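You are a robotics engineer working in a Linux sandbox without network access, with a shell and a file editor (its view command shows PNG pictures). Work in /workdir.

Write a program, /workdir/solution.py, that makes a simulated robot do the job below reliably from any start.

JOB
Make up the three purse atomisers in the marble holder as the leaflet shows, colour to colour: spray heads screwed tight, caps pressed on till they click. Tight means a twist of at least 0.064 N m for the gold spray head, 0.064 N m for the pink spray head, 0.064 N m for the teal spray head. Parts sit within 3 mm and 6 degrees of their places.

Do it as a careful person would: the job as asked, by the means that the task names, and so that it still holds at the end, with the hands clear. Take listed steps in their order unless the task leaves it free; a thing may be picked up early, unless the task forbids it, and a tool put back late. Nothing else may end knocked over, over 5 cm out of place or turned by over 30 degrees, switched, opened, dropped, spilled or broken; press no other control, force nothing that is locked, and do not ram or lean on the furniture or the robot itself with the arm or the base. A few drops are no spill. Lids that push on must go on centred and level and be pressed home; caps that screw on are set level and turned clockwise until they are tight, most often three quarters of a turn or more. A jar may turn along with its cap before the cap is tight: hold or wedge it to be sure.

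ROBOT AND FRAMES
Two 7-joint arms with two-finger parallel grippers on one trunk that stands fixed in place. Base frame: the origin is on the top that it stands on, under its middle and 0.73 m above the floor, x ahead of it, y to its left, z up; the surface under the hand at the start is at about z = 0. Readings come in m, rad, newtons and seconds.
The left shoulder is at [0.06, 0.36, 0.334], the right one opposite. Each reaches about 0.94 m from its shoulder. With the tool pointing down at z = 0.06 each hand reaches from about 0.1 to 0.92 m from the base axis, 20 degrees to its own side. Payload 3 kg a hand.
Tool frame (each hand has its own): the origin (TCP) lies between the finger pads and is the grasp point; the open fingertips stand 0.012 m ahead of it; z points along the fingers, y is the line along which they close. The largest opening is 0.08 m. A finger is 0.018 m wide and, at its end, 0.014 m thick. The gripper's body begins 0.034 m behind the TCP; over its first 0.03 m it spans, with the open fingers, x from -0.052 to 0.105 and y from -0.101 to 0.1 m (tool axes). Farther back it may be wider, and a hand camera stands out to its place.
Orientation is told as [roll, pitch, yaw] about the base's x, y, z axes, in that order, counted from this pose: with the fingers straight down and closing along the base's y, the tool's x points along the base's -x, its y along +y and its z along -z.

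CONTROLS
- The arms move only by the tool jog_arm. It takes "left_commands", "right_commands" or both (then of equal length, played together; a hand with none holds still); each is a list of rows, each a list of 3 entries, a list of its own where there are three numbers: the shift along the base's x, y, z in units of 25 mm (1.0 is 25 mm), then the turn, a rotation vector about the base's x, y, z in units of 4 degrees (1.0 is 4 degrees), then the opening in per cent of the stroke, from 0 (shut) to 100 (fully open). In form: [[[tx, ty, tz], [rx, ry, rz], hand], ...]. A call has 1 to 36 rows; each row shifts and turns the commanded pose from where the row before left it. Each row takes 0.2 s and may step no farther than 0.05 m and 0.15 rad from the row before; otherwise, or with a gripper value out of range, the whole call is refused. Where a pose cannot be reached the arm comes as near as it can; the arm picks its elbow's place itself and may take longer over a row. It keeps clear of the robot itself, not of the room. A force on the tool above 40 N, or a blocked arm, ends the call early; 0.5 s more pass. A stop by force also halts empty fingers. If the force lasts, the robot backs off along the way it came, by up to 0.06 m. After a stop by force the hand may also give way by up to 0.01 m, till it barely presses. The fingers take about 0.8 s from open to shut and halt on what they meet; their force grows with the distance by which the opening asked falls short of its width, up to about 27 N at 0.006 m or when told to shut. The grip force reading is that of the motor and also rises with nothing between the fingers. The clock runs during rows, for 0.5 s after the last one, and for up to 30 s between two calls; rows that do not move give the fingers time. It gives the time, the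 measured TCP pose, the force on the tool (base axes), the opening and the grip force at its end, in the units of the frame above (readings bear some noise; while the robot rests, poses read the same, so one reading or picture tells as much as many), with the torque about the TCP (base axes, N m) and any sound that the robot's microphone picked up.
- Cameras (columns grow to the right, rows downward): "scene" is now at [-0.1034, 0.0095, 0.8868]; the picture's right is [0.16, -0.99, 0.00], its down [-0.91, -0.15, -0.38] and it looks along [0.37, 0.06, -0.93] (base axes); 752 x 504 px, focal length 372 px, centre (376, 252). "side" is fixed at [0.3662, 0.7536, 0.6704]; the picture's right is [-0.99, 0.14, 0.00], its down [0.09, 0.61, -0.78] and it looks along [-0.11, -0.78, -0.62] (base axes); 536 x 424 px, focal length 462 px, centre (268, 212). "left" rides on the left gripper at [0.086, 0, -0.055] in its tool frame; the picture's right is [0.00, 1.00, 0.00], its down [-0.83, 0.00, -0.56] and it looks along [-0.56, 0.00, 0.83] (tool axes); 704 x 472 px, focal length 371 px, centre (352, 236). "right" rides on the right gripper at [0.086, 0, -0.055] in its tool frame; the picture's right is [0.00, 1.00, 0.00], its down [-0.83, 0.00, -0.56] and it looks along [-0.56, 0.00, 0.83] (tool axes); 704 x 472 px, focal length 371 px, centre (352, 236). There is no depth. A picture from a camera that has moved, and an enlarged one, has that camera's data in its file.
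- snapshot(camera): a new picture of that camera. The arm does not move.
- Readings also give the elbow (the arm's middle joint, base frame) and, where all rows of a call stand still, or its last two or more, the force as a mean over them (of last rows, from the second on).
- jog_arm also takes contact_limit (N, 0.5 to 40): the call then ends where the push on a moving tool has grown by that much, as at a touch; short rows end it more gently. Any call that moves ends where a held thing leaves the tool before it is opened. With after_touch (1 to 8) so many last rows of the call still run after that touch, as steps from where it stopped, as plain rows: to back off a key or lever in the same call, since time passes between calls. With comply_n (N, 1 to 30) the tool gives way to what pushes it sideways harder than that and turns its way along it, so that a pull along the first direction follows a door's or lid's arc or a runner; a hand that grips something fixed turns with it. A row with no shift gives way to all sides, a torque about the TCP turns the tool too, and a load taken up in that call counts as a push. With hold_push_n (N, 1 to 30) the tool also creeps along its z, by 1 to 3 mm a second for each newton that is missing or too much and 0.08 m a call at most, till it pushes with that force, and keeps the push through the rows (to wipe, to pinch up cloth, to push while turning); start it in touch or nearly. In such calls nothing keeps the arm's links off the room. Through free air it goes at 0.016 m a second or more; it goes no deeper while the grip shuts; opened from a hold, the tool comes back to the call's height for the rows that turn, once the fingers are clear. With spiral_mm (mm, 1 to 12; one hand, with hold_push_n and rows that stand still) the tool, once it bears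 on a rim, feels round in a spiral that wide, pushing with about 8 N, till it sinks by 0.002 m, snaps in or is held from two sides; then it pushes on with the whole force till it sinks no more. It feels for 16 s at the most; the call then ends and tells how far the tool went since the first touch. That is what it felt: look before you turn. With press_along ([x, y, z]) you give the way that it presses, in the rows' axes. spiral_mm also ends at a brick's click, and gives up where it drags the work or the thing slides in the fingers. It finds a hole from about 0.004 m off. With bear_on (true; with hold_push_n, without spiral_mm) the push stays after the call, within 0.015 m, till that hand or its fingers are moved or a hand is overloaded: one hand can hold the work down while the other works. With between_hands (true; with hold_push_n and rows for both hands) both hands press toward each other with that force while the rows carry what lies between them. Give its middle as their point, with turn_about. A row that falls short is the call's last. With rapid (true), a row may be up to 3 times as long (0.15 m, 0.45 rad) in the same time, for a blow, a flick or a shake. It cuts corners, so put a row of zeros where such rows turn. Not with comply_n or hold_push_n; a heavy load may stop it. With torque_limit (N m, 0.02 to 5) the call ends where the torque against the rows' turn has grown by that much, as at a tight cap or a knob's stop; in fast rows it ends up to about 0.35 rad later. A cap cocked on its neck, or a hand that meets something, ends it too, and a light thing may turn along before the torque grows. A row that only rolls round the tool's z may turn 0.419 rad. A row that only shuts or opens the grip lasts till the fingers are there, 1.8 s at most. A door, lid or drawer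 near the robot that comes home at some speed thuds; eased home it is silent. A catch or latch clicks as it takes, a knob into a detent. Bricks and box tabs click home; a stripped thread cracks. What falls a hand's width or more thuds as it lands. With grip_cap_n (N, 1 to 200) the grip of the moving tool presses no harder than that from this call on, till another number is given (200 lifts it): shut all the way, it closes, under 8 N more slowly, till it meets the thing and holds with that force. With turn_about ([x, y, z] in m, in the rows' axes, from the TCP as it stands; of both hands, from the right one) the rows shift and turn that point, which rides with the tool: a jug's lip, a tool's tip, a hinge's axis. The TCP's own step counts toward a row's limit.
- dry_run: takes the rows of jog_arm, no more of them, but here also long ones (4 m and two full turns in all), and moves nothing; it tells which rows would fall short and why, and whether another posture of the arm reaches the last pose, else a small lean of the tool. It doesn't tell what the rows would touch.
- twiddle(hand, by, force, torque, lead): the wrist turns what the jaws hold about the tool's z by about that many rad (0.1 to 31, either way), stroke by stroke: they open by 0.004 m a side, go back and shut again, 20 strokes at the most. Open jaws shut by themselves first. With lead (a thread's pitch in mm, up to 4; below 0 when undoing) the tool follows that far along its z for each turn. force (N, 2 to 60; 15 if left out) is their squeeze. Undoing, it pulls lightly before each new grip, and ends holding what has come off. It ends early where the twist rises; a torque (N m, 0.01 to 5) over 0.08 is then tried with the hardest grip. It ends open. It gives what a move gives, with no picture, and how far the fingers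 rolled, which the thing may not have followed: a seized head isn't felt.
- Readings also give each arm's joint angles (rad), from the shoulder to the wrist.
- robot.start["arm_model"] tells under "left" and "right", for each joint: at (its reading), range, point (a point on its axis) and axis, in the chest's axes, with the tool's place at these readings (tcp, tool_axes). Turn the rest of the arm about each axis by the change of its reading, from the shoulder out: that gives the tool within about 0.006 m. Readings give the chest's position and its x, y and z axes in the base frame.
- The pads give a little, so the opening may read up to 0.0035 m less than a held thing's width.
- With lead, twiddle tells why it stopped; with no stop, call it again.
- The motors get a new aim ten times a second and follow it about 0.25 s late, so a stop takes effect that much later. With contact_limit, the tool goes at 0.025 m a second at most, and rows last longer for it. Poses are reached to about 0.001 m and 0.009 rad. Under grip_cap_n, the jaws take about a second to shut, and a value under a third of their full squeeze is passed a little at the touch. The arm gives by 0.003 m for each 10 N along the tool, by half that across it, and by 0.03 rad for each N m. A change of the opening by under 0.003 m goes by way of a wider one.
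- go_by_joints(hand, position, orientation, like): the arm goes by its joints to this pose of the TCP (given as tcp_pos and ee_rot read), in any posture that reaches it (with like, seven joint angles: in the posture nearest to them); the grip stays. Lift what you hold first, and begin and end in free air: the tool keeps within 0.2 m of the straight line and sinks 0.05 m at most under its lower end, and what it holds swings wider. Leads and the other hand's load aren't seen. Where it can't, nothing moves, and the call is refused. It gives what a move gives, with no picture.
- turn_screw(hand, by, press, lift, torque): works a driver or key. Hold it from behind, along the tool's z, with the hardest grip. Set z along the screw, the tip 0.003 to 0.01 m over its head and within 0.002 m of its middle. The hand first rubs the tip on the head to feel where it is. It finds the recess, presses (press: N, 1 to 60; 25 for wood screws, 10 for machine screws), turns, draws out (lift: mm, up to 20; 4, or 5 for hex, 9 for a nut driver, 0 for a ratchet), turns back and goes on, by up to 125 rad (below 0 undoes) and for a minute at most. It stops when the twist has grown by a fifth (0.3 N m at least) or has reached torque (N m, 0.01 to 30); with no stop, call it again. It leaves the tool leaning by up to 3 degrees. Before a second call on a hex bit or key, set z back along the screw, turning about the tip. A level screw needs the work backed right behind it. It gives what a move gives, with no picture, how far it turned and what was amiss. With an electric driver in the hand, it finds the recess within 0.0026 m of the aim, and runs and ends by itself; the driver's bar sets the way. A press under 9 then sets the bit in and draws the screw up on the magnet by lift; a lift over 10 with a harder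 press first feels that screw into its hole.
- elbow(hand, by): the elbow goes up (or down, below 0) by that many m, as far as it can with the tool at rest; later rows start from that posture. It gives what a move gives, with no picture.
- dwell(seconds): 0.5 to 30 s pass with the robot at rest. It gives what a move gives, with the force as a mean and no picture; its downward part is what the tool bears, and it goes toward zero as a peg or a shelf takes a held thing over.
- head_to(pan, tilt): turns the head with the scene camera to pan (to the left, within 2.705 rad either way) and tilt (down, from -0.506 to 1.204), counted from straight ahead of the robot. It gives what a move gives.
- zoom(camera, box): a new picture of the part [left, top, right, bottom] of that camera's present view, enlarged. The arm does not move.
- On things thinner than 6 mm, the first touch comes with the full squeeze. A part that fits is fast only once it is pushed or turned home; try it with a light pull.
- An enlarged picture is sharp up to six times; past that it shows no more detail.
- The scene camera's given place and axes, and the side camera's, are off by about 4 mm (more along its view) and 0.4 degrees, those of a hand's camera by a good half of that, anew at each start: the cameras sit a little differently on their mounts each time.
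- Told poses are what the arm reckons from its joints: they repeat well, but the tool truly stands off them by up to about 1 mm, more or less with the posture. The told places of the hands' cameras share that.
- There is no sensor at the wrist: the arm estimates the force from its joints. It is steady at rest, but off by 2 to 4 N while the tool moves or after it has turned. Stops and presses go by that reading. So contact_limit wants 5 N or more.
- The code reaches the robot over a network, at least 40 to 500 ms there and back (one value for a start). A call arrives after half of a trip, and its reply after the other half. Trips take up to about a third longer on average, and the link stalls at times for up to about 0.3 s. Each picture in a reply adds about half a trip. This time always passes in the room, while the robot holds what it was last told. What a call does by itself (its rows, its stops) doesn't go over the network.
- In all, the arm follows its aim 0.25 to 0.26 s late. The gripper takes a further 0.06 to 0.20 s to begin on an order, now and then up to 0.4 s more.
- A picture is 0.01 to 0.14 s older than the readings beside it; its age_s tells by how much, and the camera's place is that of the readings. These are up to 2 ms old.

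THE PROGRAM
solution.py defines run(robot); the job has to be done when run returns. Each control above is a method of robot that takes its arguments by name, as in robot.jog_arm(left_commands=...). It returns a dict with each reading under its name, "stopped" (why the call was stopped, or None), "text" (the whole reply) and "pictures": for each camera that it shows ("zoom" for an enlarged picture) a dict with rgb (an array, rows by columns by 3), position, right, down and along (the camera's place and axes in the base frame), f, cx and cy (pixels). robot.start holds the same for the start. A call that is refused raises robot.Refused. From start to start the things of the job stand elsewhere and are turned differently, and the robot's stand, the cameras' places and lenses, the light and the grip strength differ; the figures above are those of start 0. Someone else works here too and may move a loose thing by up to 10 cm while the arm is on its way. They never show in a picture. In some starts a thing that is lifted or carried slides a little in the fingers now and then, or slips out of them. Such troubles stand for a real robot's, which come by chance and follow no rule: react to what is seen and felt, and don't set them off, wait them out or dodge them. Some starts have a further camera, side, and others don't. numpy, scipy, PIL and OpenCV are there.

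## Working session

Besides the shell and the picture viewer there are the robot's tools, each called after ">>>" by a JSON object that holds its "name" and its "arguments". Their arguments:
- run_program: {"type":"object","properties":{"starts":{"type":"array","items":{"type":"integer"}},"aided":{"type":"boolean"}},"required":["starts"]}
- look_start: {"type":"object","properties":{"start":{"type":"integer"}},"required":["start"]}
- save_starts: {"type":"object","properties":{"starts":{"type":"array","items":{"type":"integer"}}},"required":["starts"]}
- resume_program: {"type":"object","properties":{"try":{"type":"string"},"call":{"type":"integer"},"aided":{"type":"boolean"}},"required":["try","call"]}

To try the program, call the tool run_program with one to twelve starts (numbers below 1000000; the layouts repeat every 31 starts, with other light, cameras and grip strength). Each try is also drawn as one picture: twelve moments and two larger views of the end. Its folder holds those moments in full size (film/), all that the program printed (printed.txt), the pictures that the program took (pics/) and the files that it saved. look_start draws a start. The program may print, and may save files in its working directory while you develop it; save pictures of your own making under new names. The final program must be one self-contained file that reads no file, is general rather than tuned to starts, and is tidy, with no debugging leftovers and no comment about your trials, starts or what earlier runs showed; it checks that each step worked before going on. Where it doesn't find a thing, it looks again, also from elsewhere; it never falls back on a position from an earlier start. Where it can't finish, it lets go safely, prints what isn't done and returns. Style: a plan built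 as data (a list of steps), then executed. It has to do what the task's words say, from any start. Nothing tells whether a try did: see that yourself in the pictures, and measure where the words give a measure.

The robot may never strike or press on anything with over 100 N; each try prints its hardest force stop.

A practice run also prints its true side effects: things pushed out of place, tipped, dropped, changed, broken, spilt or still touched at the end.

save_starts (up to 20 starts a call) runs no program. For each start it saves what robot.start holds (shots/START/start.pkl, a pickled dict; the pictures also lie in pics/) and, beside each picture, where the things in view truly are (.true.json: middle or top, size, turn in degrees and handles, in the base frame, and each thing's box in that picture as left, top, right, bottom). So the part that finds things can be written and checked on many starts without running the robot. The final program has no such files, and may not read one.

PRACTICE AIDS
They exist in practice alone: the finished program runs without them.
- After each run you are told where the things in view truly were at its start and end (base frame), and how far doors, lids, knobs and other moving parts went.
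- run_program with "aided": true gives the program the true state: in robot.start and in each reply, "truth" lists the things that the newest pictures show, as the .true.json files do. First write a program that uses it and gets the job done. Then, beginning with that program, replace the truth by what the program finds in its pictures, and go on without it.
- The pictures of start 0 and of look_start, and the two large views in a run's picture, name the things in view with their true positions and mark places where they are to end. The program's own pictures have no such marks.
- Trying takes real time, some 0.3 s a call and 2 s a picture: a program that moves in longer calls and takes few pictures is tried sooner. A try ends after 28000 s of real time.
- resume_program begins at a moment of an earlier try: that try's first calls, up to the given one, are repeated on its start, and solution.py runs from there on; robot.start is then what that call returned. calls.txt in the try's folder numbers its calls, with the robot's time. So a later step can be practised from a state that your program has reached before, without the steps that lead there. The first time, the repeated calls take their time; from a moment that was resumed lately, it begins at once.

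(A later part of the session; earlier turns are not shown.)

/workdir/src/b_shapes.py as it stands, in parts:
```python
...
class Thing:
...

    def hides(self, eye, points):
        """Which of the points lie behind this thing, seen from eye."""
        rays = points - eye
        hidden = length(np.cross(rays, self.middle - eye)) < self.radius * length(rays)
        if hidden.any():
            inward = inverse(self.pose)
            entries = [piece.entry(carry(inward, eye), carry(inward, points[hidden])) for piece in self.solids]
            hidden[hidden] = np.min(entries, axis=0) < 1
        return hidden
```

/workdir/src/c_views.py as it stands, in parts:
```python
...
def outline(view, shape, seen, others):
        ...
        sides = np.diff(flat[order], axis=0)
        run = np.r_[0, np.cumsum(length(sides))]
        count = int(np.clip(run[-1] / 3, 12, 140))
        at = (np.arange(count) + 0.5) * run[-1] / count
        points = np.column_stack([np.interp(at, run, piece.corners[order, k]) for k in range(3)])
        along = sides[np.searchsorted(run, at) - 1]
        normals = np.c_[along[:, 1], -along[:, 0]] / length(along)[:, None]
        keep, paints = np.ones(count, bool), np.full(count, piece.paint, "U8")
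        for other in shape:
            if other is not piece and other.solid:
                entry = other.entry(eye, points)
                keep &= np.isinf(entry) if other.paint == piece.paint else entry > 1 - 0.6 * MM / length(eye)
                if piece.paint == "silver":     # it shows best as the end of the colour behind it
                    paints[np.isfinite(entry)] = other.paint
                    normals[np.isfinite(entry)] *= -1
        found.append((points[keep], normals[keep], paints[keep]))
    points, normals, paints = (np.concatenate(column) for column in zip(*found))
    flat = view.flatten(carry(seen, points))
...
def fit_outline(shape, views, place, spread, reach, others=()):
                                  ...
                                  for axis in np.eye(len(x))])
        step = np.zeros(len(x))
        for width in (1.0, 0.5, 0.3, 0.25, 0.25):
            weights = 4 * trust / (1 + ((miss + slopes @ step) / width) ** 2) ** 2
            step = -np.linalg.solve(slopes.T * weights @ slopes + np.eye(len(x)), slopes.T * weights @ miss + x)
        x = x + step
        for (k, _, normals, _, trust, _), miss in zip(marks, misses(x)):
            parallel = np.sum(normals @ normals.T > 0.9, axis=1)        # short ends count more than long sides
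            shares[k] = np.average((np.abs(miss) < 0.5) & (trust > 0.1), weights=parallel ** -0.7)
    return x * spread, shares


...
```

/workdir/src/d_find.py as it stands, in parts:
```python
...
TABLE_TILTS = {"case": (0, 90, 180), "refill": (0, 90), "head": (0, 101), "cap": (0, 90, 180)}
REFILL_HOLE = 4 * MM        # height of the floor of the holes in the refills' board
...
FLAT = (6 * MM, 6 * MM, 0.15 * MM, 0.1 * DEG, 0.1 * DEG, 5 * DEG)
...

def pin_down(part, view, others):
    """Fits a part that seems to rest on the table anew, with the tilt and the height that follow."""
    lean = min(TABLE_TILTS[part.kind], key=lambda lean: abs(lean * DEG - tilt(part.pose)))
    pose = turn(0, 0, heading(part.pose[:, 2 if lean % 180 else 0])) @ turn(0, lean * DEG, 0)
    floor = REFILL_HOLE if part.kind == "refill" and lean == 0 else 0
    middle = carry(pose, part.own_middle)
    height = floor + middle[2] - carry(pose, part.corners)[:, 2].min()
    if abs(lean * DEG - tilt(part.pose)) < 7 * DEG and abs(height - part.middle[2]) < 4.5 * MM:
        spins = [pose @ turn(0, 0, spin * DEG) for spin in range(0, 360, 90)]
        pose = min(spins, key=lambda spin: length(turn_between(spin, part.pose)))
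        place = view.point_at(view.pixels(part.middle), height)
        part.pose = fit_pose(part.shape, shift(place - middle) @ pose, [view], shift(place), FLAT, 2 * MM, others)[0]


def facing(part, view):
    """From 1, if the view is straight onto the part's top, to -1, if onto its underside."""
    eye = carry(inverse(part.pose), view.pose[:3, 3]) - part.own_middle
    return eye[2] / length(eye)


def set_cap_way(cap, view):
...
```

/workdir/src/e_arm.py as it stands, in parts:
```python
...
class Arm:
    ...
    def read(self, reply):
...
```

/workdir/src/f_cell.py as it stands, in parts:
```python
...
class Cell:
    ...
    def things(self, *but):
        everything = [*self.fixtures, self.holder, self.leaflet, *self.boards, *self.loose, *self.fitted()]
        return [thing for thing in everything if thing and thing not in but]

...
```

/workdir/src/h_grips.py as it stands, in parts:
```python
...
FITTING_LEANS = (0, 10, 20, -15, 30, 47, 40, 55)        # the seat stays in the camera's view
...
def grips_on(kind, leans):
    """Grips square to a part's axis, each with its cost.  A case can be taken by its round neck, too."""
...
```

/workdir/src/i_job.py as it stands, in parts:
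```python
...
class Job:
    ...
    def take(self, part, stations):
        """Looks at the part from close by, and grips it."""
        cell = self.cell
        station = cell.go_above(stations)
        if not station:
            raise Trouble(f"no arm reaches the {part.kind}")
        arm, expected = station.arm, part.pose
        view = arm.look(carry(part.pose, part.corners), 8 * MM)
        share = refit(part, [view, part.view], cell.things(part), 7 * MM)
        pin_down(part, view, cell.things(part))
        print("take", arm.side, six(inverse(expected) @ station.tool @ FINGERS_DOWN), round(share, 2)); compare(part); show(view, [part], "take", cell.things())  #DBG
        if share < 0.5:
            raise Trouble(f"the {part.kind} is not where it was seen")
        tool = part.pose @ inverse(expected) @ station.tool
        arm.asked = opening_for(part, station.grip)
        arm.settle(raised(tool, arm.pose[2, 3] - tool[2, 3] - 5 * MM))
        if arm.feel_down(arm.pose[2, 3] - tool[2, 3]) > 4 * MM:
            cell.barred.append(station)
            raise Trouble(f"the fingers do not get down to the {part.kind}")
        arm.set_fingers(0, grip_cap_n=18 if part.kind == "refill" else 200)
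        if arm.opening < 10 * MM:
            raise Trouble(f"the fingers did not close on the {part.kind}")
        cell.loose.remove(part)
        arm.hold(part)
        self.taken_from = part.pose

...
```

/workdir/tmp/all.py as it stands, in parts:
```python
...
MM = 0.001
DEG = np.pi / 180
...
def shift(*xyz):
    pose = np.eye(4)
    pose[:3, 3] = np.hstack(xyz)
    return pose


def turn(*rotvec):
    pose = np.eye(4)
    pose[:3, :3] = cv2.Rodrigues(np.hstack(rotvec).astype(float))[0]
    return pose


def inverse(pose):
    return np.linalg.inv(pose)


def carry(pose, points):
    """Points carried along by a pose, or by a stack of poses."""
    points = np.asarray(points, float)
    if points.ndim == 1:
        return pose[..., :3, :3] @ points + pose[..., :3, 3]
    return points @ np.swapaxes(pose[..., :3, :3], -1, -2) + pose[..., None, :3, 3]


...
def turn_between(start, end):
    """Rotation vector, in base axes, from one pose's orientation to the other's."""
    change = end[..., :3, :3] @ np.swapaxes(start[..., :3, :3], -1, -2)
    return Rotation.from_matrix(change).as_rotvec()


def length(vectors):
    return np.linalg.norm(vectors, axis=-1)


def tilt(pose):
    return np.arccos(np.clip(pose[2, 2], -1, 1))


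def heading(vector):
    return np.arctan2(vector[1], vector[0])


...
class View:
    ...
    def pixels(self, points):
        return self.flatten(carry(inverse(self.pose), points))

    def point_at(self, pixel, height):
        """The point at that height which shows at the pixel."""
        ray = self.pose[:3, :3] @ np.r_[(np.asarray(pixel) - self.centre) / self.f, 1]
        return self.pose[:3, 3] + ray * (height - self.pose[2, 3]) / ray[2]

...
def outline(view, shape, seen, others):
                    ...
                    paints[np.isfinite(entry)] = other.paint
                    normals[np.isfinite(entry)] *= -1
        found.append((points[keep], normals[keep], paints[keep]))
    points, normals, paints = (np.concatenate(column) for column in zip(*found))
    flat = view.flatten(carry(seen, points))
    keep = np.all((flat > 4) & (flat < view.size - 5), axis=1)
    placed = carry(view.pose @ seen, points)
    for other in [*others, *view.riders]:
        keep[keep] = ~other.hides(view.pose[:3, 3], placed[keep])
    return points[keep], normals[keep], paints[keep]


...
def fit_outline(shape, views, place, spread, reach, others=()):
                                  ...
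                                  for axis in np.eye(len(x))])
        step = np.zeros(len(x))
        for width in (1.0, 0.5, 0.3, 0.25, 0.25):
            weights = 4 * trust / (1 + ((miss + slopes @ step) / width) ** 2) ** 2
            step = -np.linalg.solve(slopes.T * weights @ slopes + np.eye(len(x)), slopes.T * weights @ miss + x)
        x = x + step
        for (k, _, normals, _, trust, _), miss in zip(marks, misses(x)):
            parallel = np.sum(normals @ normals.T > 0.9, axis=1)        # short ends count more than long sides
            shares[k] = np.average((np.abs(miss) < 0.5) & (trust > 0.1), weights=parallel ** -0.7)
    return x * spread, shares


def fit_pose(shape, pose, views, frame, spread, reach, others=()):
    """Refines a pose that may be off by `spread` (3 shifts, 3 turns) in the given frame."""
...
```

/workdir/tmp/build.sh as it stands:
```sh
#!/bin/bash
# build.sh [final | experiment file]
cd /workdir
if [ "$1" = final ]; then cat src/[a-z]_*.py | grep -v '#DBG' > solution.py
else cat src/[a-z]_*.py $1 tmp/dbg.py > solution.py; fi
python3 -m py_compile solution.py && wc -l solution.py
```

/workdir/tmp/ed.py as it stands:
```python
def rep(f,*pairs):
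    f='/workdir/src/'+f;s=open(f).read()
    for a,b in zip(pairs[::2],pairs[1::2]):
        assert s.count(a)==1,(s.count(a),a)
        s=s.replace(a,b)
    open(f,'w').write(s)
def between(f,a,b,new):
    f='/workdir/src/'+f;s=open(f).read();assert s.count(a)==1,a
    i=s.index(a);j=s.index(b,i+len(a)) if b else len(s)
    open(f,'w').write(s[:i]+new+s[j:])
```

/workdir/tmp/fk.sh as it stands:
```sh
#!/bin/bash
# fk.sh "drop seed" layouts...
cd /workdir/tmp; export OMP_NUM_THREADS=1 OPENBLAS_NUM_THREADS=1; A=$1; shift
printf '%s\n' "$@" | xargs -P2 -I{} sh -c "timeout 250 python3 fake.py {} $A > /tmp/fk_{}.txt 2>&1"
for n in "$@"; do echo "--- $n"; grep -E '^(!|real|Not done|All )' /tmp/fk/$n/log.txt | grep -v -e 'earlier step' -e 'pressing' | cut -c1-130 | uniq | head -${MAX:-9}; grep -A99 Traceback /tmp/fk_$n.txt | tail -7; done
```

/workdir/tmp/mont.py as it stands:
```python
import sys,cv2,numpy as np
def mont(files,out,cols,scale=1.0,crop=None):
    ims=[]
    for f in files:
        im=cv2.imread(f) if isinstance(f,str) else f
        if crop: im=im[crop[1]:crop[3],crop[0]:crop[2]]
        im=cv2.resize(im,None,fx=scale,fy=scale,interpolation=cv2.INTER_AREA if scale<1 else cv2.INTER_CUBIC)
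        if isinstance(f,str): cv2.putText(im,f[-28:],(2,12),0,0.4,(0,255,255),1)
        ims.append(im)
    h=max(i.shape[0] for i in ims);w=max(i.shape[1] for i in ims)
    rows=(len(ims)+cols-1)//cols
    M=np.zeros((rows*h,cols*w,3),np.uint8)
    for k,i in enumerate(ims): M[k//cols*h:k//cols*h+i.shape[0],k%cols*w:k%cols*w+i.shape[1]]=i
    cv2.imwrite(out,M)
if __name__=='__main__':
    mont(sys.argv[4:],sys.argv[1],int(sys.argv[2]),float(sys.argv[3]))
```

```bash
cd /workdir && cat tmp/t9.py tmp/pk.py tmp/lib.py tmp/fake.py; ls runs | tail -12; ls runs/014_start1 | head -8; du -sh runs; df -h /workdir | tail -1
```

```text
from pk import *
import lib
from types import SimpleNamespace as NS
lib.show=lambda *a:0; lib.six=six
rows={};bad=[]
for f in sorted(glob.glob('/workdir/runs/'+(sys.argv[1] if len(sys.argv)>1 else '012')+'_*/*align.pkl')):
    v,(p,b),o,tr=loadv(f);T=v.riders[0].pose;R=T[:3,:3]
    g=inverse(grips_on(p.kind,[0])[0][1]);g=g@turn(0,0,round(heading((inverse(g)@inverse(T)@p.pose)[:,0])/(np.pi/2))*np.pi/2)
    p.pose=T@g;arm=NS(held=p,pose=T,grasp=g,hold=lambda p:0);log=[];lib.print=lambda *a:log.append(a)
    try: Job.sight_held(NS(cell=NS(things=lambda:[b,*o])),arm,v)
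    except Trouble: pass
    mouth=shift(b.middle[:2] if b.kind!='holder' else p.pose[:2,3],MEASURES[p.kind].mouth)
    b.pose,sh=fit_pose(b.shape,b.pose,[v],mouth,IN_PLACE,5*MM,[p,*o])
    e,t=err(p,tr);eb,_=err(b,tr);e=R.T@e;eb=R.T@eb;G=six(inverse(g)@inverse(T)@p.pose)
    if abs(tilt(p.pose)/DEG-t)>1.7 or abs(e).max()>1.9: print(f[14:],p.colour,p.kind,b.colour,e.round(1),f'{tilt(p.pose)/DEG:.1f}/{t}',log[0][1:-1]);bad.append(f);cv2.imwrite(f'/tmp/bad{len(bad)}.png',draw(v,[p]))
    else: rows.setdefault(p.kind,[]).append(np.r_[e,eb[:2],(e-eb)[:2],tilt(p.pose)/DEG-t,log[0][1],sh[0]])
for k,r in rows.items(): print(k,len(r),np.mean(r,0).round(2),'\n   sd',np.std(r,0).round(2),'min share',np.min(r,0)[-2:])
from lib import *
def loadv(f):
    d=pickle.load(open(f,'rb'))
    T=d['told'];v=View(dict(rgb=cv2.imdecode(d['png'],1),f=d['f'],cx=d['centre'][0]+.5,cy=d['centre'][1]+.5,position=T[:3,3],right=T[:3,0],down=T[:3,1],along=T[:3,2]),inverse(T)@d['pose'],d['white'],
        [Thing('fingers',None,p,fingers_shape(o)) for p,o in d['riders']])
    def mk(t):
        try: return Thing(*t)
        except ValueError: return None
    return v,[mk(t) for t in d['things']],[x for x in map(mk,d['others']) if x],d['truth']
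def err(t,tr):
    c=[x for x in tr if t.kind in x['name'].split() and (t.colour or '') in x['name']]
    mid=carry(t.pose,[0,0,.042]) if t.kind=='refill' else t.middle
    if not c: return np.full(3,np.nan),np.nan
    x=min(c,key=lambda x:length(mid-x['centre']));return (mid-x['centre'])*1000,x['tilt']
import sys,pickle,json,glob,time,os; sys.path.insert(0,'/workdir/tmp')
from mont import mont
exec(compile(''.join(open(f).read() for f in sorted(glob.glob('/workdir/src/[a-z]_*.py'))),'/workdir/tmp/all.py','exec'))
open('/workdir/tmp/all.py','w').write(''.join(open(f).read() for f in sorted(glob.glob('/workdir/src/[a-z]_*.py'))))
np.set_printoptions(precision=3,suppress=True,linewidth=170)
def load(f):
    j=json.load(open(f[:-4]+'.json'));j['rgb']=cv2.imread(f)[...,::-1].copy();return j
def mosaic_of(d,first=0):
    T=[load(f) for f in sorted(glob.glob(d+'/pics/*zoom.png'))];T=[t for t in T if t['rgb'].shape[1]==752][first:first+6]
    return dict(T[0],rgb=np.vstack([np.hstack([t['rgb'] for t in T[k:k+3]]) for k in (0,3)]))
def truth(s):
    out={}
    for t in sorted(glob.glob('/workdir/shots/*/pics/*.true.json')):
        if int(t.split('/')[3])%31==s%31:
            for x in json.load(open(t))['things']: out[(x['name'],round(x['centre'][1],2))]=x
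    return list(out.values())
def six(T): return np.r_[T[:3,3]*1000,Rotation.from_matrix(T[:3,:3]).as_rotvec()/DEG]
def draw(v,things,im=None,others=()):
    if im is None: im=np.clip(v.rgb[...,::-1]*1.25,0,255).astype(np.uint8).copy()
    for t in things:
        seen=inverse(v.pose)@t.pose;P,n,pa=outline(v,t.shape,seen,others)
        if t.kind in('leaflet','holder'):
            cv2.polylines(im,[cv2.convexHull(v.flatten(carry(seen,t.solids[0].corners)).astype(np.int32))],True,(0,255,255),1)
        if not len(P): continue
        fl=v.flatten(carry(seen,P));o,s=find_edges(v,fl,n,pa,3)
        for a,b,c,d in zip(fl,n,o,s):
            cv2.circle(im,tuple(np.round(a*16).astype(int)),8,(0,255,0) if d>0.035 and abs(c)<1.5 else (0,0,255),-1,cv2.LINE_AA,4)
    return im
# kinematic stand-in for the robot: python3 fake.py layout [drop probability] [seed]
import os,sys
os.makedirs('/tmp/fk',exist_ok=True)
from t4 import *
import lib
RGB={'gold':(200,160,50),'pink':(210,90,120),'teal':(20,130,130),None:(190,190,190),'amber':(170,115,25),'wood':(190,165,135),'silver':(235,235,235),'black':(30,30,30),'hollow':(45,45,45)}
class Fake:
    class Refused(Exception): pass
    def __init__(s,n,drop=0,seed=0):
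        s.w=world(n).cell;s.start=dict(s.w.robot.start);s.drop=drop;s.rng=np.random.default_rng(seed)
        s.A={a.side:a for a in s.w.arms};s.parts=s.w.loose;s.tw=0
        for a in s.w.arms: a.read(s.start);a.pose=a.chain.tool_poses(a.q[None])[0]
        for p in s.parts:
            lo=carry(p.pose,p.corners)[:,2].min()
            if lo<0.002:p.pose=raised(p.pose,-lo)
            p.home=p.pose
    def reply(s,text='',stopped=None):
        r=dict(text=text,stopped=stopped,time_s=0)
        for k,a in s.A.items():
            r.update({k+'_tcp_pos':a.pose[:3,3],k+'_ee_rot':Rotation.from_matrix((a.pose@FINGERS_DOWN)[:3,:3]).as_euler('xyz'),k+'_joint angles':a.q,k+'_opening':a.opening,k+'_ft_force':0,k+'_moment':0,k+'_finger_force':0})
        r['truth']=[dict(name=f'{p.colour or ""} {p.kind}',centre=p.middle,tilt=round(tilt(p.pose)/DEG),yaw=heading(p.pose[:,0])/DEG) for p in s.parts+[s.w.holder]]
        return r
    def put(s,a,q):
        a.q=q;a.pose=a.chain.tool_poses(q[None])[0]
        if a.held:a.held.pose=a.pose@a.grasp
    def floor(s,p):
        if tilt(p.pose)<.1:
            if length((p.home-p.pose)[:2,3])<.003: return p.pose[2,3]-p.home[2,3]
            for c in COLOURS:
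                if length((s.w.seat(p.kind,c)-p.pose)[:2,3])<.003: return p.pose[2,3]-MEASURES[p.kind].seat
        return carry(p.pose,p.corners)[:,2].min()
    def rest(s,p,t=None,yaw=None,at=None):
        T={'case':(0,90,180),'refill':(0,90),'head':(0,101),'cap':(0,90,180)}[p.kind];at=p.middle if at is None else at
        if t is None:t=min(T,key=lambda t:abs(t-tilt(p.pose)/DEG));yaw=heading(p.pose[:,2] if t%180 else p.pose[:,0])
        p.pose=turn(0,0,yaw)@turn(0,t*DEG,0);p.pose=shift((at-p.middle)[:2],-carry(p.pose,p.corners)[:,2].min())@p.pose
    def go_by_joints(s,hand,like,**k):
        a=s.A[hand]
        if a.held and s.rng.random()<s.drop:
            s.put(a,a.q+s.rng.random()*(np.array(like)-a.q));p=a.held;a.held=None;a.opening=0;m=p.middle
            for _ in range(999):
                s.rest(p,s.rng.choice({'case':(90,),'refill':(90,),'head':(101,),'cap':(90,90,180)}[p.kind]),s.rng.random()*6.3,m+s.rng.normal(0,.04,3))
                if min(t.distance(np.vstack([carry(p.pose,p.corners),p.middle])).min() for t in s.w.things(p))>0:break
            print('! DROP',p.kind,p.middle,tilt(p.pose)/DEG)
            return s.reply('left the tool','left the tool')
        s.put(a,np.array(like));return s.reply()
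    def jog_arm(s,left_commands=None,right_commands=None,dry=False,**k):
        a=s.A['left' if left_commands else 'right'];rows=left_commands or right_commands;assert len(rows)<=36;T=a.pose.copy();text='';q=a.q
        for t,r,h in rows:
            assert length(t)*.025<=.05 and length(r)*4*DEG<=.15
            T[:3,:3]=(turn(np.array(r)*4*DEG)@T)[:3,:3];T[:3,3]+=np.array(t)*.025
            q,ok=a.chain.solve(T[None],q[None]);q=q[0]
            if dry: text+='' if ok[0] else 'would fall short';continue
            if not ok[0]:print('! FAKE falls short')
            s.put(a,q)
            if a.held and t[2]<0 and s.floor(a.held)<0:
                s.put(a,a.chain.solve(raised(T,-s.floor(a.held))[None],q[None])[0][0]);return s.reply('heard: snap'*(s.rng.random()<.7),'force')
            if h==0 and not a.held and a.opening>0:
                p=min(s.parts,key=lambda p:p.distance(carry(a.pose,[[0,0,.008]]))[0]);a.opening=0
                if p.distance(carry(a.pose,[[0,0,.008]]))[0]<0:a.hold(p);a.opening=.02
            elif h>0:
                a.opening=h*.0008
                if a.held and carry(a.held.pose,a.held.corners)[:,2].min()<.004:s.rest(a.held)
                elif a.held:a.held.pose=raised(a.held.pose,-s.floor(a.held))
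                a.held=None
        return s.reply(text)
    def dry_run(s,**k): return dict(text=s.jog_arm(dry=True,**k)['text'])
    def dwell(s,**k): return s.reply()
    def twiddle(s,hand,by,**k):
        p=min([p for p in s.parts if p.kind=='head'],key=lambda p:length(p.middle-s.A[hand].pose[:3,3]))
        d=min(by,max(0,(p.pose[2,3]-.068)/.002*6.28));p.pose=raised(p.pose,-d/6.28*.002)
        return s.reply(f'fingers rolled: {d:.3f}\n'+'stopped: the twist at the wrist rose to the torque asked for'*int(d<by))
    def snapshot(s,camera): return dict(pictures={camera:s.zoom(camera,None)['pictures']['zoom']})
    def zoom(s,camera,box):
        P=dict(s.start['pictures'][camera]);H,W=P['rgb'].shape[:2]
        if camera!='scene':P.update(zip(("right","down","along","position"),(s.A[camera].pose@HAND_CAMERA)[:3].T))
        if box:z=W/(box[2]-box[0]);P.update(f=P['f']*z,cx=(P['cx']-box[0])*z,cy=(P['cy']-box[1])*z)
        Q=dict(P,f=P['f']*2,cx=P['cx']*2,cy=P['cy']*2);im=np.full((2*H,2*W,3),140,np.uint8);v=View(Q);w=s.w
        spots=[Thing('x',None,w.leaflet.pose,[Block(c,(x-7,x+7),(-5,-4),(z-9,z+9),frame=SHEET)]) for c,L in LEAFLET_SPOTS.items() for x,z in L]
        for t in [w.leaflet,*spots,*w.boards,w.holder,*sorted(s.parts,key=lambda p:-length(p.middle-v.pose[:3,3]))]:
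            if t.kind=='refill' and abs(t.pose[2,3]-.012)<.002:t=Thing('x',None,t.pose,[Drum('amber',8.35,66,70.5),t.shape[1]])
            paint_over(im,v,t,lambda p:RGB[p.paint])
            if t.kind=='cap' and carry(inverse(t.pose),v.pose[:3,3])[2]<0:paint_over(im,v,Thing('x',None,t.pose,[Drum('hollow',8,-.1,0)]),lambda p:tuple(c//2 for c in RGB[t.colour]))
        P['rgb']=cv2.resize(im,(W,H),interpolation=cv2.INTER_AREA);return dict(pictures={'zoom':P})
if __name__=='__main__':
    exec(open('/workdir/tmp/dbg.py').read(),lib.__dict__);n=int(sys.argv[1]);d=f'/tmp/fk/{n}';os.system(f'rm -rf {d}');os.makedirs(d);os.chdir(d)
    if 'SHOW' not in os.environ: lib.show=lambda *a:0
    print('layout',n);lib.run(Fake(n,*map(eval,sys.argv[2:])))
011_start9
012_start2
012_start3
012_start6
012_start9
013_start9
014_start0
014_start1
014_start2
014_start20
014_start22
014_start9
calls.txt
film
film.png
log.txt
pics
printed.txt
solution.py
v043_001_over.jpg
1.4G	runs
/dev/vda        252G  3.0G   79G   4% /
```

```bash
cd /workdir/tmp && python3 - <<'E'
s=open('t9.py').read()
a=s.index("    g=inverse(grips_on");b=s.index("    p.pose=T@g")
s=s[:a]+'''    cur=inverse(T)@p.pose
    g=min([inverse(grips_on(p.kind,[l])[0][1]) for l in FITTING_LEANS],key=lambda g:length(g[:3,2]-cur[:3,2]));g=g@turn(0,0,round(heading((inverse(g)@cur)[:,0])/(np.pi/2))*np.pi/2)
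    lean=round(np.arccos(-g[2,2])/DEG)
'''+s[b:]
s=s.replace("p.colour,p.kind,b.colour,","p.colour,p.kind,lean,").replace("rows.setdefault(p.kind,[])","rows.setdefault((p.kind,lean),[])")
open('t9.py','w').write(s)
E
python3 t9.py 014; python3 - <<'E'
from ed import *
rep('c_views.py','''        for other in shape:
            if other is not piece and other.solid:''','''        top = piece.corners[:, 2].max()
        if 0 < eye[2] - top < 0.2 * length(eye):        # seen edge-on, a top face mirrors the room
            keep = points[:, 2] < top - 1.5 * MM
        for other in shape:
            if other is not piece and other.solid:''','weights=parallel ** -0.7','weights=(parallel + 8) ** -0.7')
E
echo; python3 t9.py 014
```

```text
014_start1/v385_046_align.pkl teal cap 20 [-3.1 -0.2  3.9] 4.2/0 (0.76, 0, 0)
014_start1/v387_047_align.pkl teal cap 20 [-1.3 -0.3  2.3] 4.4/4 (0.6, 8, -30)
('case', 0) 20 [-0.35  0.05  0.17  0.06  0.06 -0.41 -0.01  0.29  0.91  0.97] 
   sd [0.58 0.45 0.31 0.62 0.31 0.55 0.45 0.1  0.06 0.05] min share [0.75  0.832]
('case', 10) 6 [ 0.55  0.16  0.01  0.36 -0.1   0.19  0.25  0.27  0.8   0.98] 
   sd [0.56 0.52 0.33 0.69 0.39 0.41 0.21 0.14 0.02 0.04] min share [0.77  0.898]
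('refill', 0) 22 [-0.42  0.03 -0.08 -0.31  0.01 -0.1   0.01  0.02  0.88  0.88] 
   sd [0.6  0.33 0.31 0.51 0.35 0.5  0.37 0.42 0.1  0.03] min share [0.65  0.837]
('refill', 10) 2 [-0.43  0.32  0.1   0.21  0.42 -0.64 -0.1   0.32  0.98  0.85] 
   sd [0.22 0.21 0.21 0.08 0.02 0.14 0.19 0.11 0.01 0.03] min share [0.98  0.813]
('refill', 30) 2 [-0.32  0.34 -0.02 -0.72  0.19  0.4   0.15  0.38  0.94  0.78] 
   sd [0.13 0.05 0.03 0.04 0.05 0.09 0.1  0.07 0.   0.01] min share [0.94  0.774]
('head', 47) 2 [ 0.98 -0.02 -0.62 -0.04 -0.07  1.02  0.05 -0.78  0.84  0.83] 
   sd [0.02 0.19 0.13 0.04 0.07 0.02 0.12 0.12 0.02 0.04] min share [0.81  0.796]
('head', 0) 18 [ 0.18  0.19 -0.13 -0.28  0.05  0.46  0.13  0.29  0.93  0.73] 
   sd [0.6  0.37 0.44 0.59 0.4  0.46 0.36 0.16 0.07 0.06] min share [0.79 0.66]
('cap', 10) 4 [ 0.15 -0.43  0.12  0.07 -0.01  0.08 -0.42 -0.11  0.75  0.71] 
   sd [0.22 0.34 0.14 0.16 0.11 0.18 0.25 0.2  0.07 0.04] min share [0.65 0.66]
('cap', 20) 2 [ 0.19 -0.27 -0.03  0.08 -0.64  0.11  0.37  0.41  0.76  0.74] 
   sd [0.1  0.21 0.08 0.01 0.12 0.11 0.09 0.06 0.01 0.04] min share [0.76  0.703]
('cap', 0) 16 [ 0.17 -0.01  0.1   0.17 -0.12 -0.    0.11  0.25  0.76  0.65] 
   sd [0.44 0.36 0.47 0.4  0.39 0.46 0.5  0.22 0.07 0.06] min share [0.61  0.467]
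('head', 10) 5 [ 0.04 -0.11 -0.15 -0.67  0.05  0.71 -0.17 -0.01  0.9   0.72] 
   sd [0.17 0.41 0.28 0.07 0.42 0.12 0.44 0.47 0.02 0.02] min share [0.88  0.691]

014_start0/v568_066_align.pkl gold cap 10 [-1.5 -0.5  1.9] 3.9/1 (0.65, 8, -30)
014_start1/v385_046_align.pkl teal cap 20 [-1.8 -0.2  1.9] 0.3/0 (0.95, -4, 0)
014_start1/v387_047_align.pkl teal cap 20 [-1.3 -0.3  2.3] 4.4/4 (0.79, -4, 0)
('case', 0) 20 [-0.34  0.05  0.17  0.06  0.06 -0.4  -0.01  0.29  0.9   0.97] 
   sd [0.58 0.45 0.31 0.62 0.31 0.55 0.45 0.1  0.07 0.05] min share [0.74  0.821]
('case', 10) 6 [ 0.67  0.16 -0.04  0.36 -0.1   0.31  0.26  0.3   0.79  0.99] 
   sd [0.52 0.51 0.38 0.69 0.39 0.62 0.21 0.19 0.03 0.02] min share [0.75  0.958]
('refill', 0) 22 [-0.42  0.03 -0.08 -0.31  0.01 -0.1   0.01  0.02  0.87  0.87] 
   sd [0.6  0.33 0.31 0.51 0.35 0.5  0.37 0.42 0.11 0.03] min share [0.65  0.825]
('refill', 10) 2 [-0.43  0.32  0.1   0.21  0.42 -0.64 -0.1   0.32  0.98  0.84] 
   sd [0.22 0.21 0.21 0.08 0.02 0.14 0.19 0.11 0.01 0.03] min share [0.98 0.81]
('refill', 30) 2 [-0.32  0.34 -0.02 -0.72  0.19  0.4   0.15  0.38  0.94  0.77] 
   sd [0.13 0.05 0.03 0.04 0.05 0.09 0.1  0.07 0.   0.01] min share [0.94  0.758]
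('head', 47) 2 [ 0.98 -0.02 -0.62 -0.04 -0.08  1.02  0.06 -0.78  0.83  0.87] 
   sd [0.02 0.19 0.13 0.04 0.06 0.02 0.12 0.12 0.03 0.  ] min share [0.8   0.868]
('head', 0) 18 [ 0.23  0.18 -0.18 -0.28  0.05  0.52  0.13  0.29  0.92  0.73] 
   sd [0.57 0.37 0.5  0.59 0.4  0.54 0.36 0.16 0.08 0.05] min share [0.79  0.667]
('cap', 10) 3 [ 0.16 -0.38  0.09  0.13  0.02  0.03 -0.4  -0.08  0.8   0.73] 
   sd [0.26 0.38 0.15 0.13 0.11 0.18 0.28 0.23 0.05 0.03] min share [0.75  0.708]
('cap', 20) 2 [-0.01 -0.33  0.39  0.08 -0.64 -0.09  0.32  0.28  0.9   0.74] 
   sd [0.11 0.23 0.17 0.01 0.12 0.13 0.11 0.08 0.06 0.04] min share [0.84  0.706]
('cap', 0) 16 [ 0.16 -0.01  0.1   0.17 -0.12 -0.01  0.11  0.25  0.76  0.65] 
   sd [0.44 0.36 0.46 0.4  0.39 0.46 0.5  0.22 0.07 0.06] min share [0.62  0.475]
('head', 10) 5 [ 0.04 -0.11 -0.15 -0.67  0.05  0.71 -0.17 -0.01  0.91  0.73] 
   sd [0.17 0.41 0.28 0.07 0.42 0.12 0.44 0.47 0.02 0.02] min share [0.89  0.698]
```

```bash
cd /workdir/tmp && ls ../runs/014_start2/*align.jpg | tail -4; python3 mont.py /tmp/m.png 2 0.8 /tmp/bad1.png /tmp/bad2.png $(ls ../runs/014_start2/*align.jpg | tail -1) $(ls ../runs/014_start9/*align.jpg | tail -3 | head -1)
```

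```text
../runs/014_start2/v482_054_align.jpg
../runs/014_start2/v486_055_align.jpg
../runs/014_start2/v503_058_align.jpg
../runs/014_start2/v505_059_align.jpg
```

View /tmp/m.png

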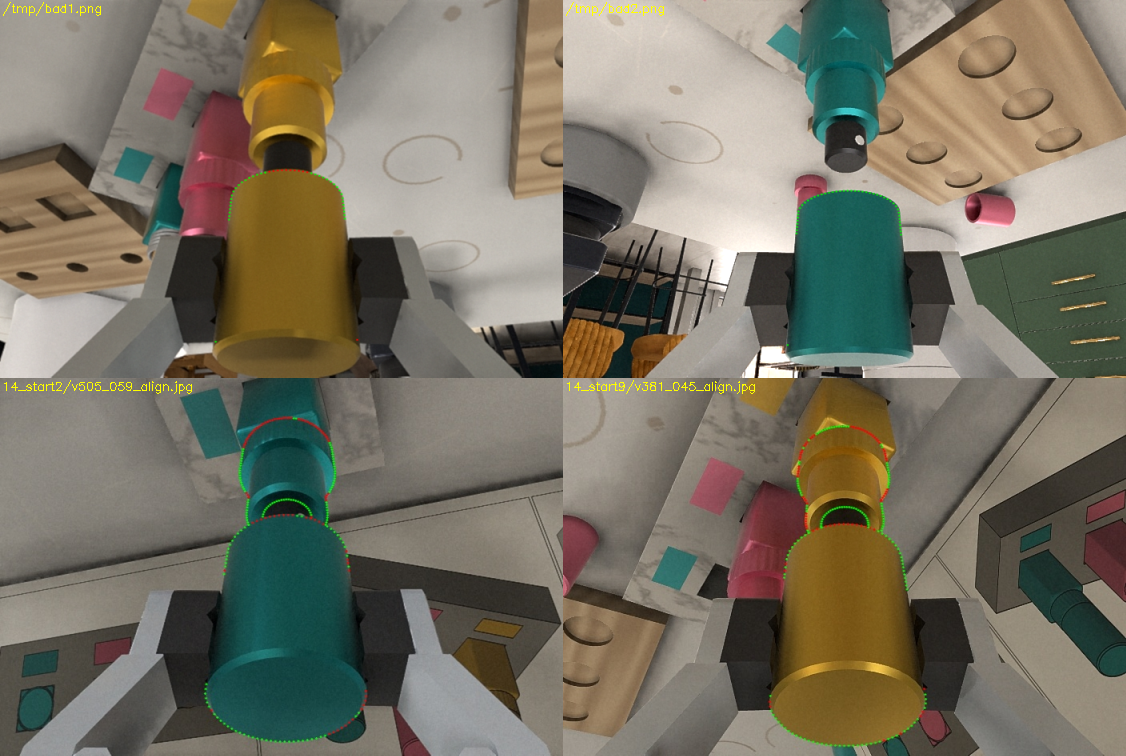

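```bash
cd /workdir/tmp && python3 - <<'E'
from ed import *
between('b_shapes.py','    def hides(self, eye, points):',None,'''    def hides(self, eye, points, paints):
        """Which points of an outline lie behind this thing, or before a piece of their own paint."""
        rays = points - eye
        near = length(np.cross(rays, self.middle - eye)) < self.radius * length(rays)
        hidden, inward = np.zeros(len(points), bool), inverse(self.pose)
        for piece in self.solids if near.any() else ():
            entry = piece.entry(carry(inward, eye), carry(inward, points[near]))
            hidden[near] |= entry < np.where(paints[near] == piece.paint, np.inf, 1)
        return hidden


''')
rep('c_views.py','placed[keep])','placed[keep], paints[keep])','(np.abs(miss) < 0.5)','(np.abs(miss) < 0.6)')
E
grep -n "hides" ../src/*.py *.py | grep -v all.py; python3 t9.py 014
```

```text
../src/b_shapes.py:132:    def hides(self, eye, points, paints):
../src/c_views.py:99:        keep[keep] = ~other.hides(view.pose[:3, 3], placed[keep], paints[keep])
dims.py:8:    def hides(s,eye,pts):
014_start1/v387_047_align.pkl teal cap 20 [-1.3 -0.3  2.3] 4.4/4 (0.79, -4, 0)
('case', 0) 20 [-0.35  0.05  0.17  0.06  0.06 -0.41 -0.01  0.29  0.93  0.97] 
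   sd [0.57 0.45 0.31 0.62 0.31 0.55 0.45 0.1  0.06 0.05] min share [0.76  0.827]
('case', 10) 6 [ 0.69  0.17 -0.07  0.36 -0.09  0.33  0.26  0.33  0.84  0.99] 
   sd [0.41 0.51 0.4  0.69 0.39 0.62 0.21 0.17 0.05 0.02] min share [0.76  0.958]
('refill', 0) 22 [-0.42  0.04 -0.08 -0.31  0.01 -0.11  0.02  0.02  0.92  0.89] 
   sd [0.6  0.34 0.31 0.51 0.35 0.5  0.37 0.43 0.08 0.03] min share [0.76  0.835]
('refill', 10) 2 [-0.43  0.32  0.1   0.21  0.42 -0.64 -0.1   0.32  0.98  0.88] 
   sd [0.22 0.21 0.21 0.08 0.02 0.14 0.19 0.11 0.01 0.03] min share [0.98  0.845]
('refill', 30) 2 [-0.32  0.34 -0.02 -0.72  0.19  0.4   0.15  0.38  0.94  0.79] 
   sd [0.13 0.05 0.03 0.04 0.05 0.09 0.1  0.07 0.   0.  ] min share [0.94  0.784]
('head', 47) 2 [ 0.98 -0.02 -0.62 -0.04 -0.08  1.02  0.06 -0.78  0.87  0.92] 
   sd [0.02 0.19 0.13 0.04 0.06 0.02 0.12 0.12 0.03 0.01] min share [0.84  0.906]
('head', 0) 18 [ 0.28  0.18 -0.23 -0.28  0.05  0.56  0.13  0.27  0.94  0.76] 
   sd [0.55 0.37 0.45 0.59 0.4  0.48 0.36 0.15 0.06 0.05] min share [0.83 0.68]
('cap', 10) 4 [ 0.06 -0.43  0.18  0.01 -0.    0.04 -0.43 -0.11  0.83  0.93] 
   sd [0.09 0.34 0.07 0.13 0.13 0.13 0.22 0.21 0.06 0.03] min share [0.75  0.888]
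('cap', 20) 3 [-0.09 -0.28  0.27 -0.19 -0.73  0.1   0.46  0.28  0.93  0.96] 
   sd [0.14 0.2  0.22 0.26 0.16 0.18 0.22 0.07 0.02 0.01] min share [0.9   0.946]
('cap', 0) 16 [ 0.04 -0.02  0.17  0.14 -0.12 -0.11  0.1   0.25  0.86  0.92] 
   sd [0.45 0.35 0.41 0.42 0.39 0.46 0.5  0.23 0.06 0.06] min share [0.73  0.818]
('head', 10) 5 [ 0.04 -0.11 -0.15 -0.67  0.05  0.71 -0.17 -0.01  0.92  0.76] 
   sd [0.17 0.41 0.28 0.07 0.42 0.12 0.44 0.47 0.02 0.01] min share [0.89  0.752]
```

```bash
cd /workdir/tmp && python3 - <<'E'
from ed import *
between('d_find.py','def pin_down(','def facing(','''def pin_down(part, view, others):
    """Fits a part that seems to rest on the table anew, with the tilt and the height that follow.

    Gives the share of its outline that is matched then.
    """
    lean = min(TABLE_TILTS[part.kind], key=lambda lean: abs(lean * DEG - tilt(part.pose)))
    pose = turn(0, 0, heading(part.pose[:, 2 if lean % 180 else 0])) @ turn(0, lean * DEG, 0)
    floor = REFILL_HOLE if part.kind == "refill" and lean == 0 else 0
    middle = carry(pose, part.own_middle)
    height = floor + middle[2] - carry(pose, part.corners)[:, 2].min()
    if abs(lean * DEG - tilt(part.pose)) > 7 * DEG or abs(height - part.middle[2]) > 4.5 * MM:
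        return 0.0
    spins = [pose @ turn(0, 0, spin * DEG) for spin in range(0, 360, 90)]
    pose = min(spins, key=lambda spin: length(turn_between(spin, part.pose)))
    place = view.point_at(view.pixels(part.middle), height)
    part.pose, shares = fit_pose(part.shape, shift(place - middle) @ pose, [view], shift(place), FLAT, 2 * MM, others)
    return shares[0]


''')
rep('i_job.py','''        pin_down(part, view, cell.things(part))
''','''        share = max(share, pin_down(part, view, cell.things(part)))
''')
E
./fk.sh "0 0" 0 1 2 22 11 9
```

```text
--- 0
! moving gold head 101 to 101 lean 90
All three atomisers are made up.
real 47 cpu 47
--- 1
! moving pink cap 90 to 90 lean -37
! look at [ 0.44 -0.23  0.02] True
All three atomisers are made up.
real 46 cpu 46
--- 2
! moving None refill 0 to 0 lean 0
! moving gold case 0 to 0 lean -30
! slid refill [-2.27  0.37 -3.31  0.04  0.32  0.  ]
All three atomisers are made up.
real 61 cpu 61
--- 22
! moving None refill 0 to 0 lean 0
! slid refill [ 0.78  2.14 -3.44  0.25 -0.08  0.  ]
! slid refill [ 1.32  1.85 -3.42  0.16 -0.18 -0.  ]
All three atomisers are made up.
real 67 cpu 67
--- 11
! moving teal cap 90 to 90 lean -90
! look at [0.37 0.02 0.02] True
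All three atomisers are made up.
real 49 cpu 48
--- 9
! moving teal cap 90 to 90 lean 125
! look at [ 0.2  -0.04  0.02] True
All three atomisers are made up.
real 48 cpu 48
```

```bash
cd /workdir && tmp/build.sh
```

```text
1780 solution.py
```

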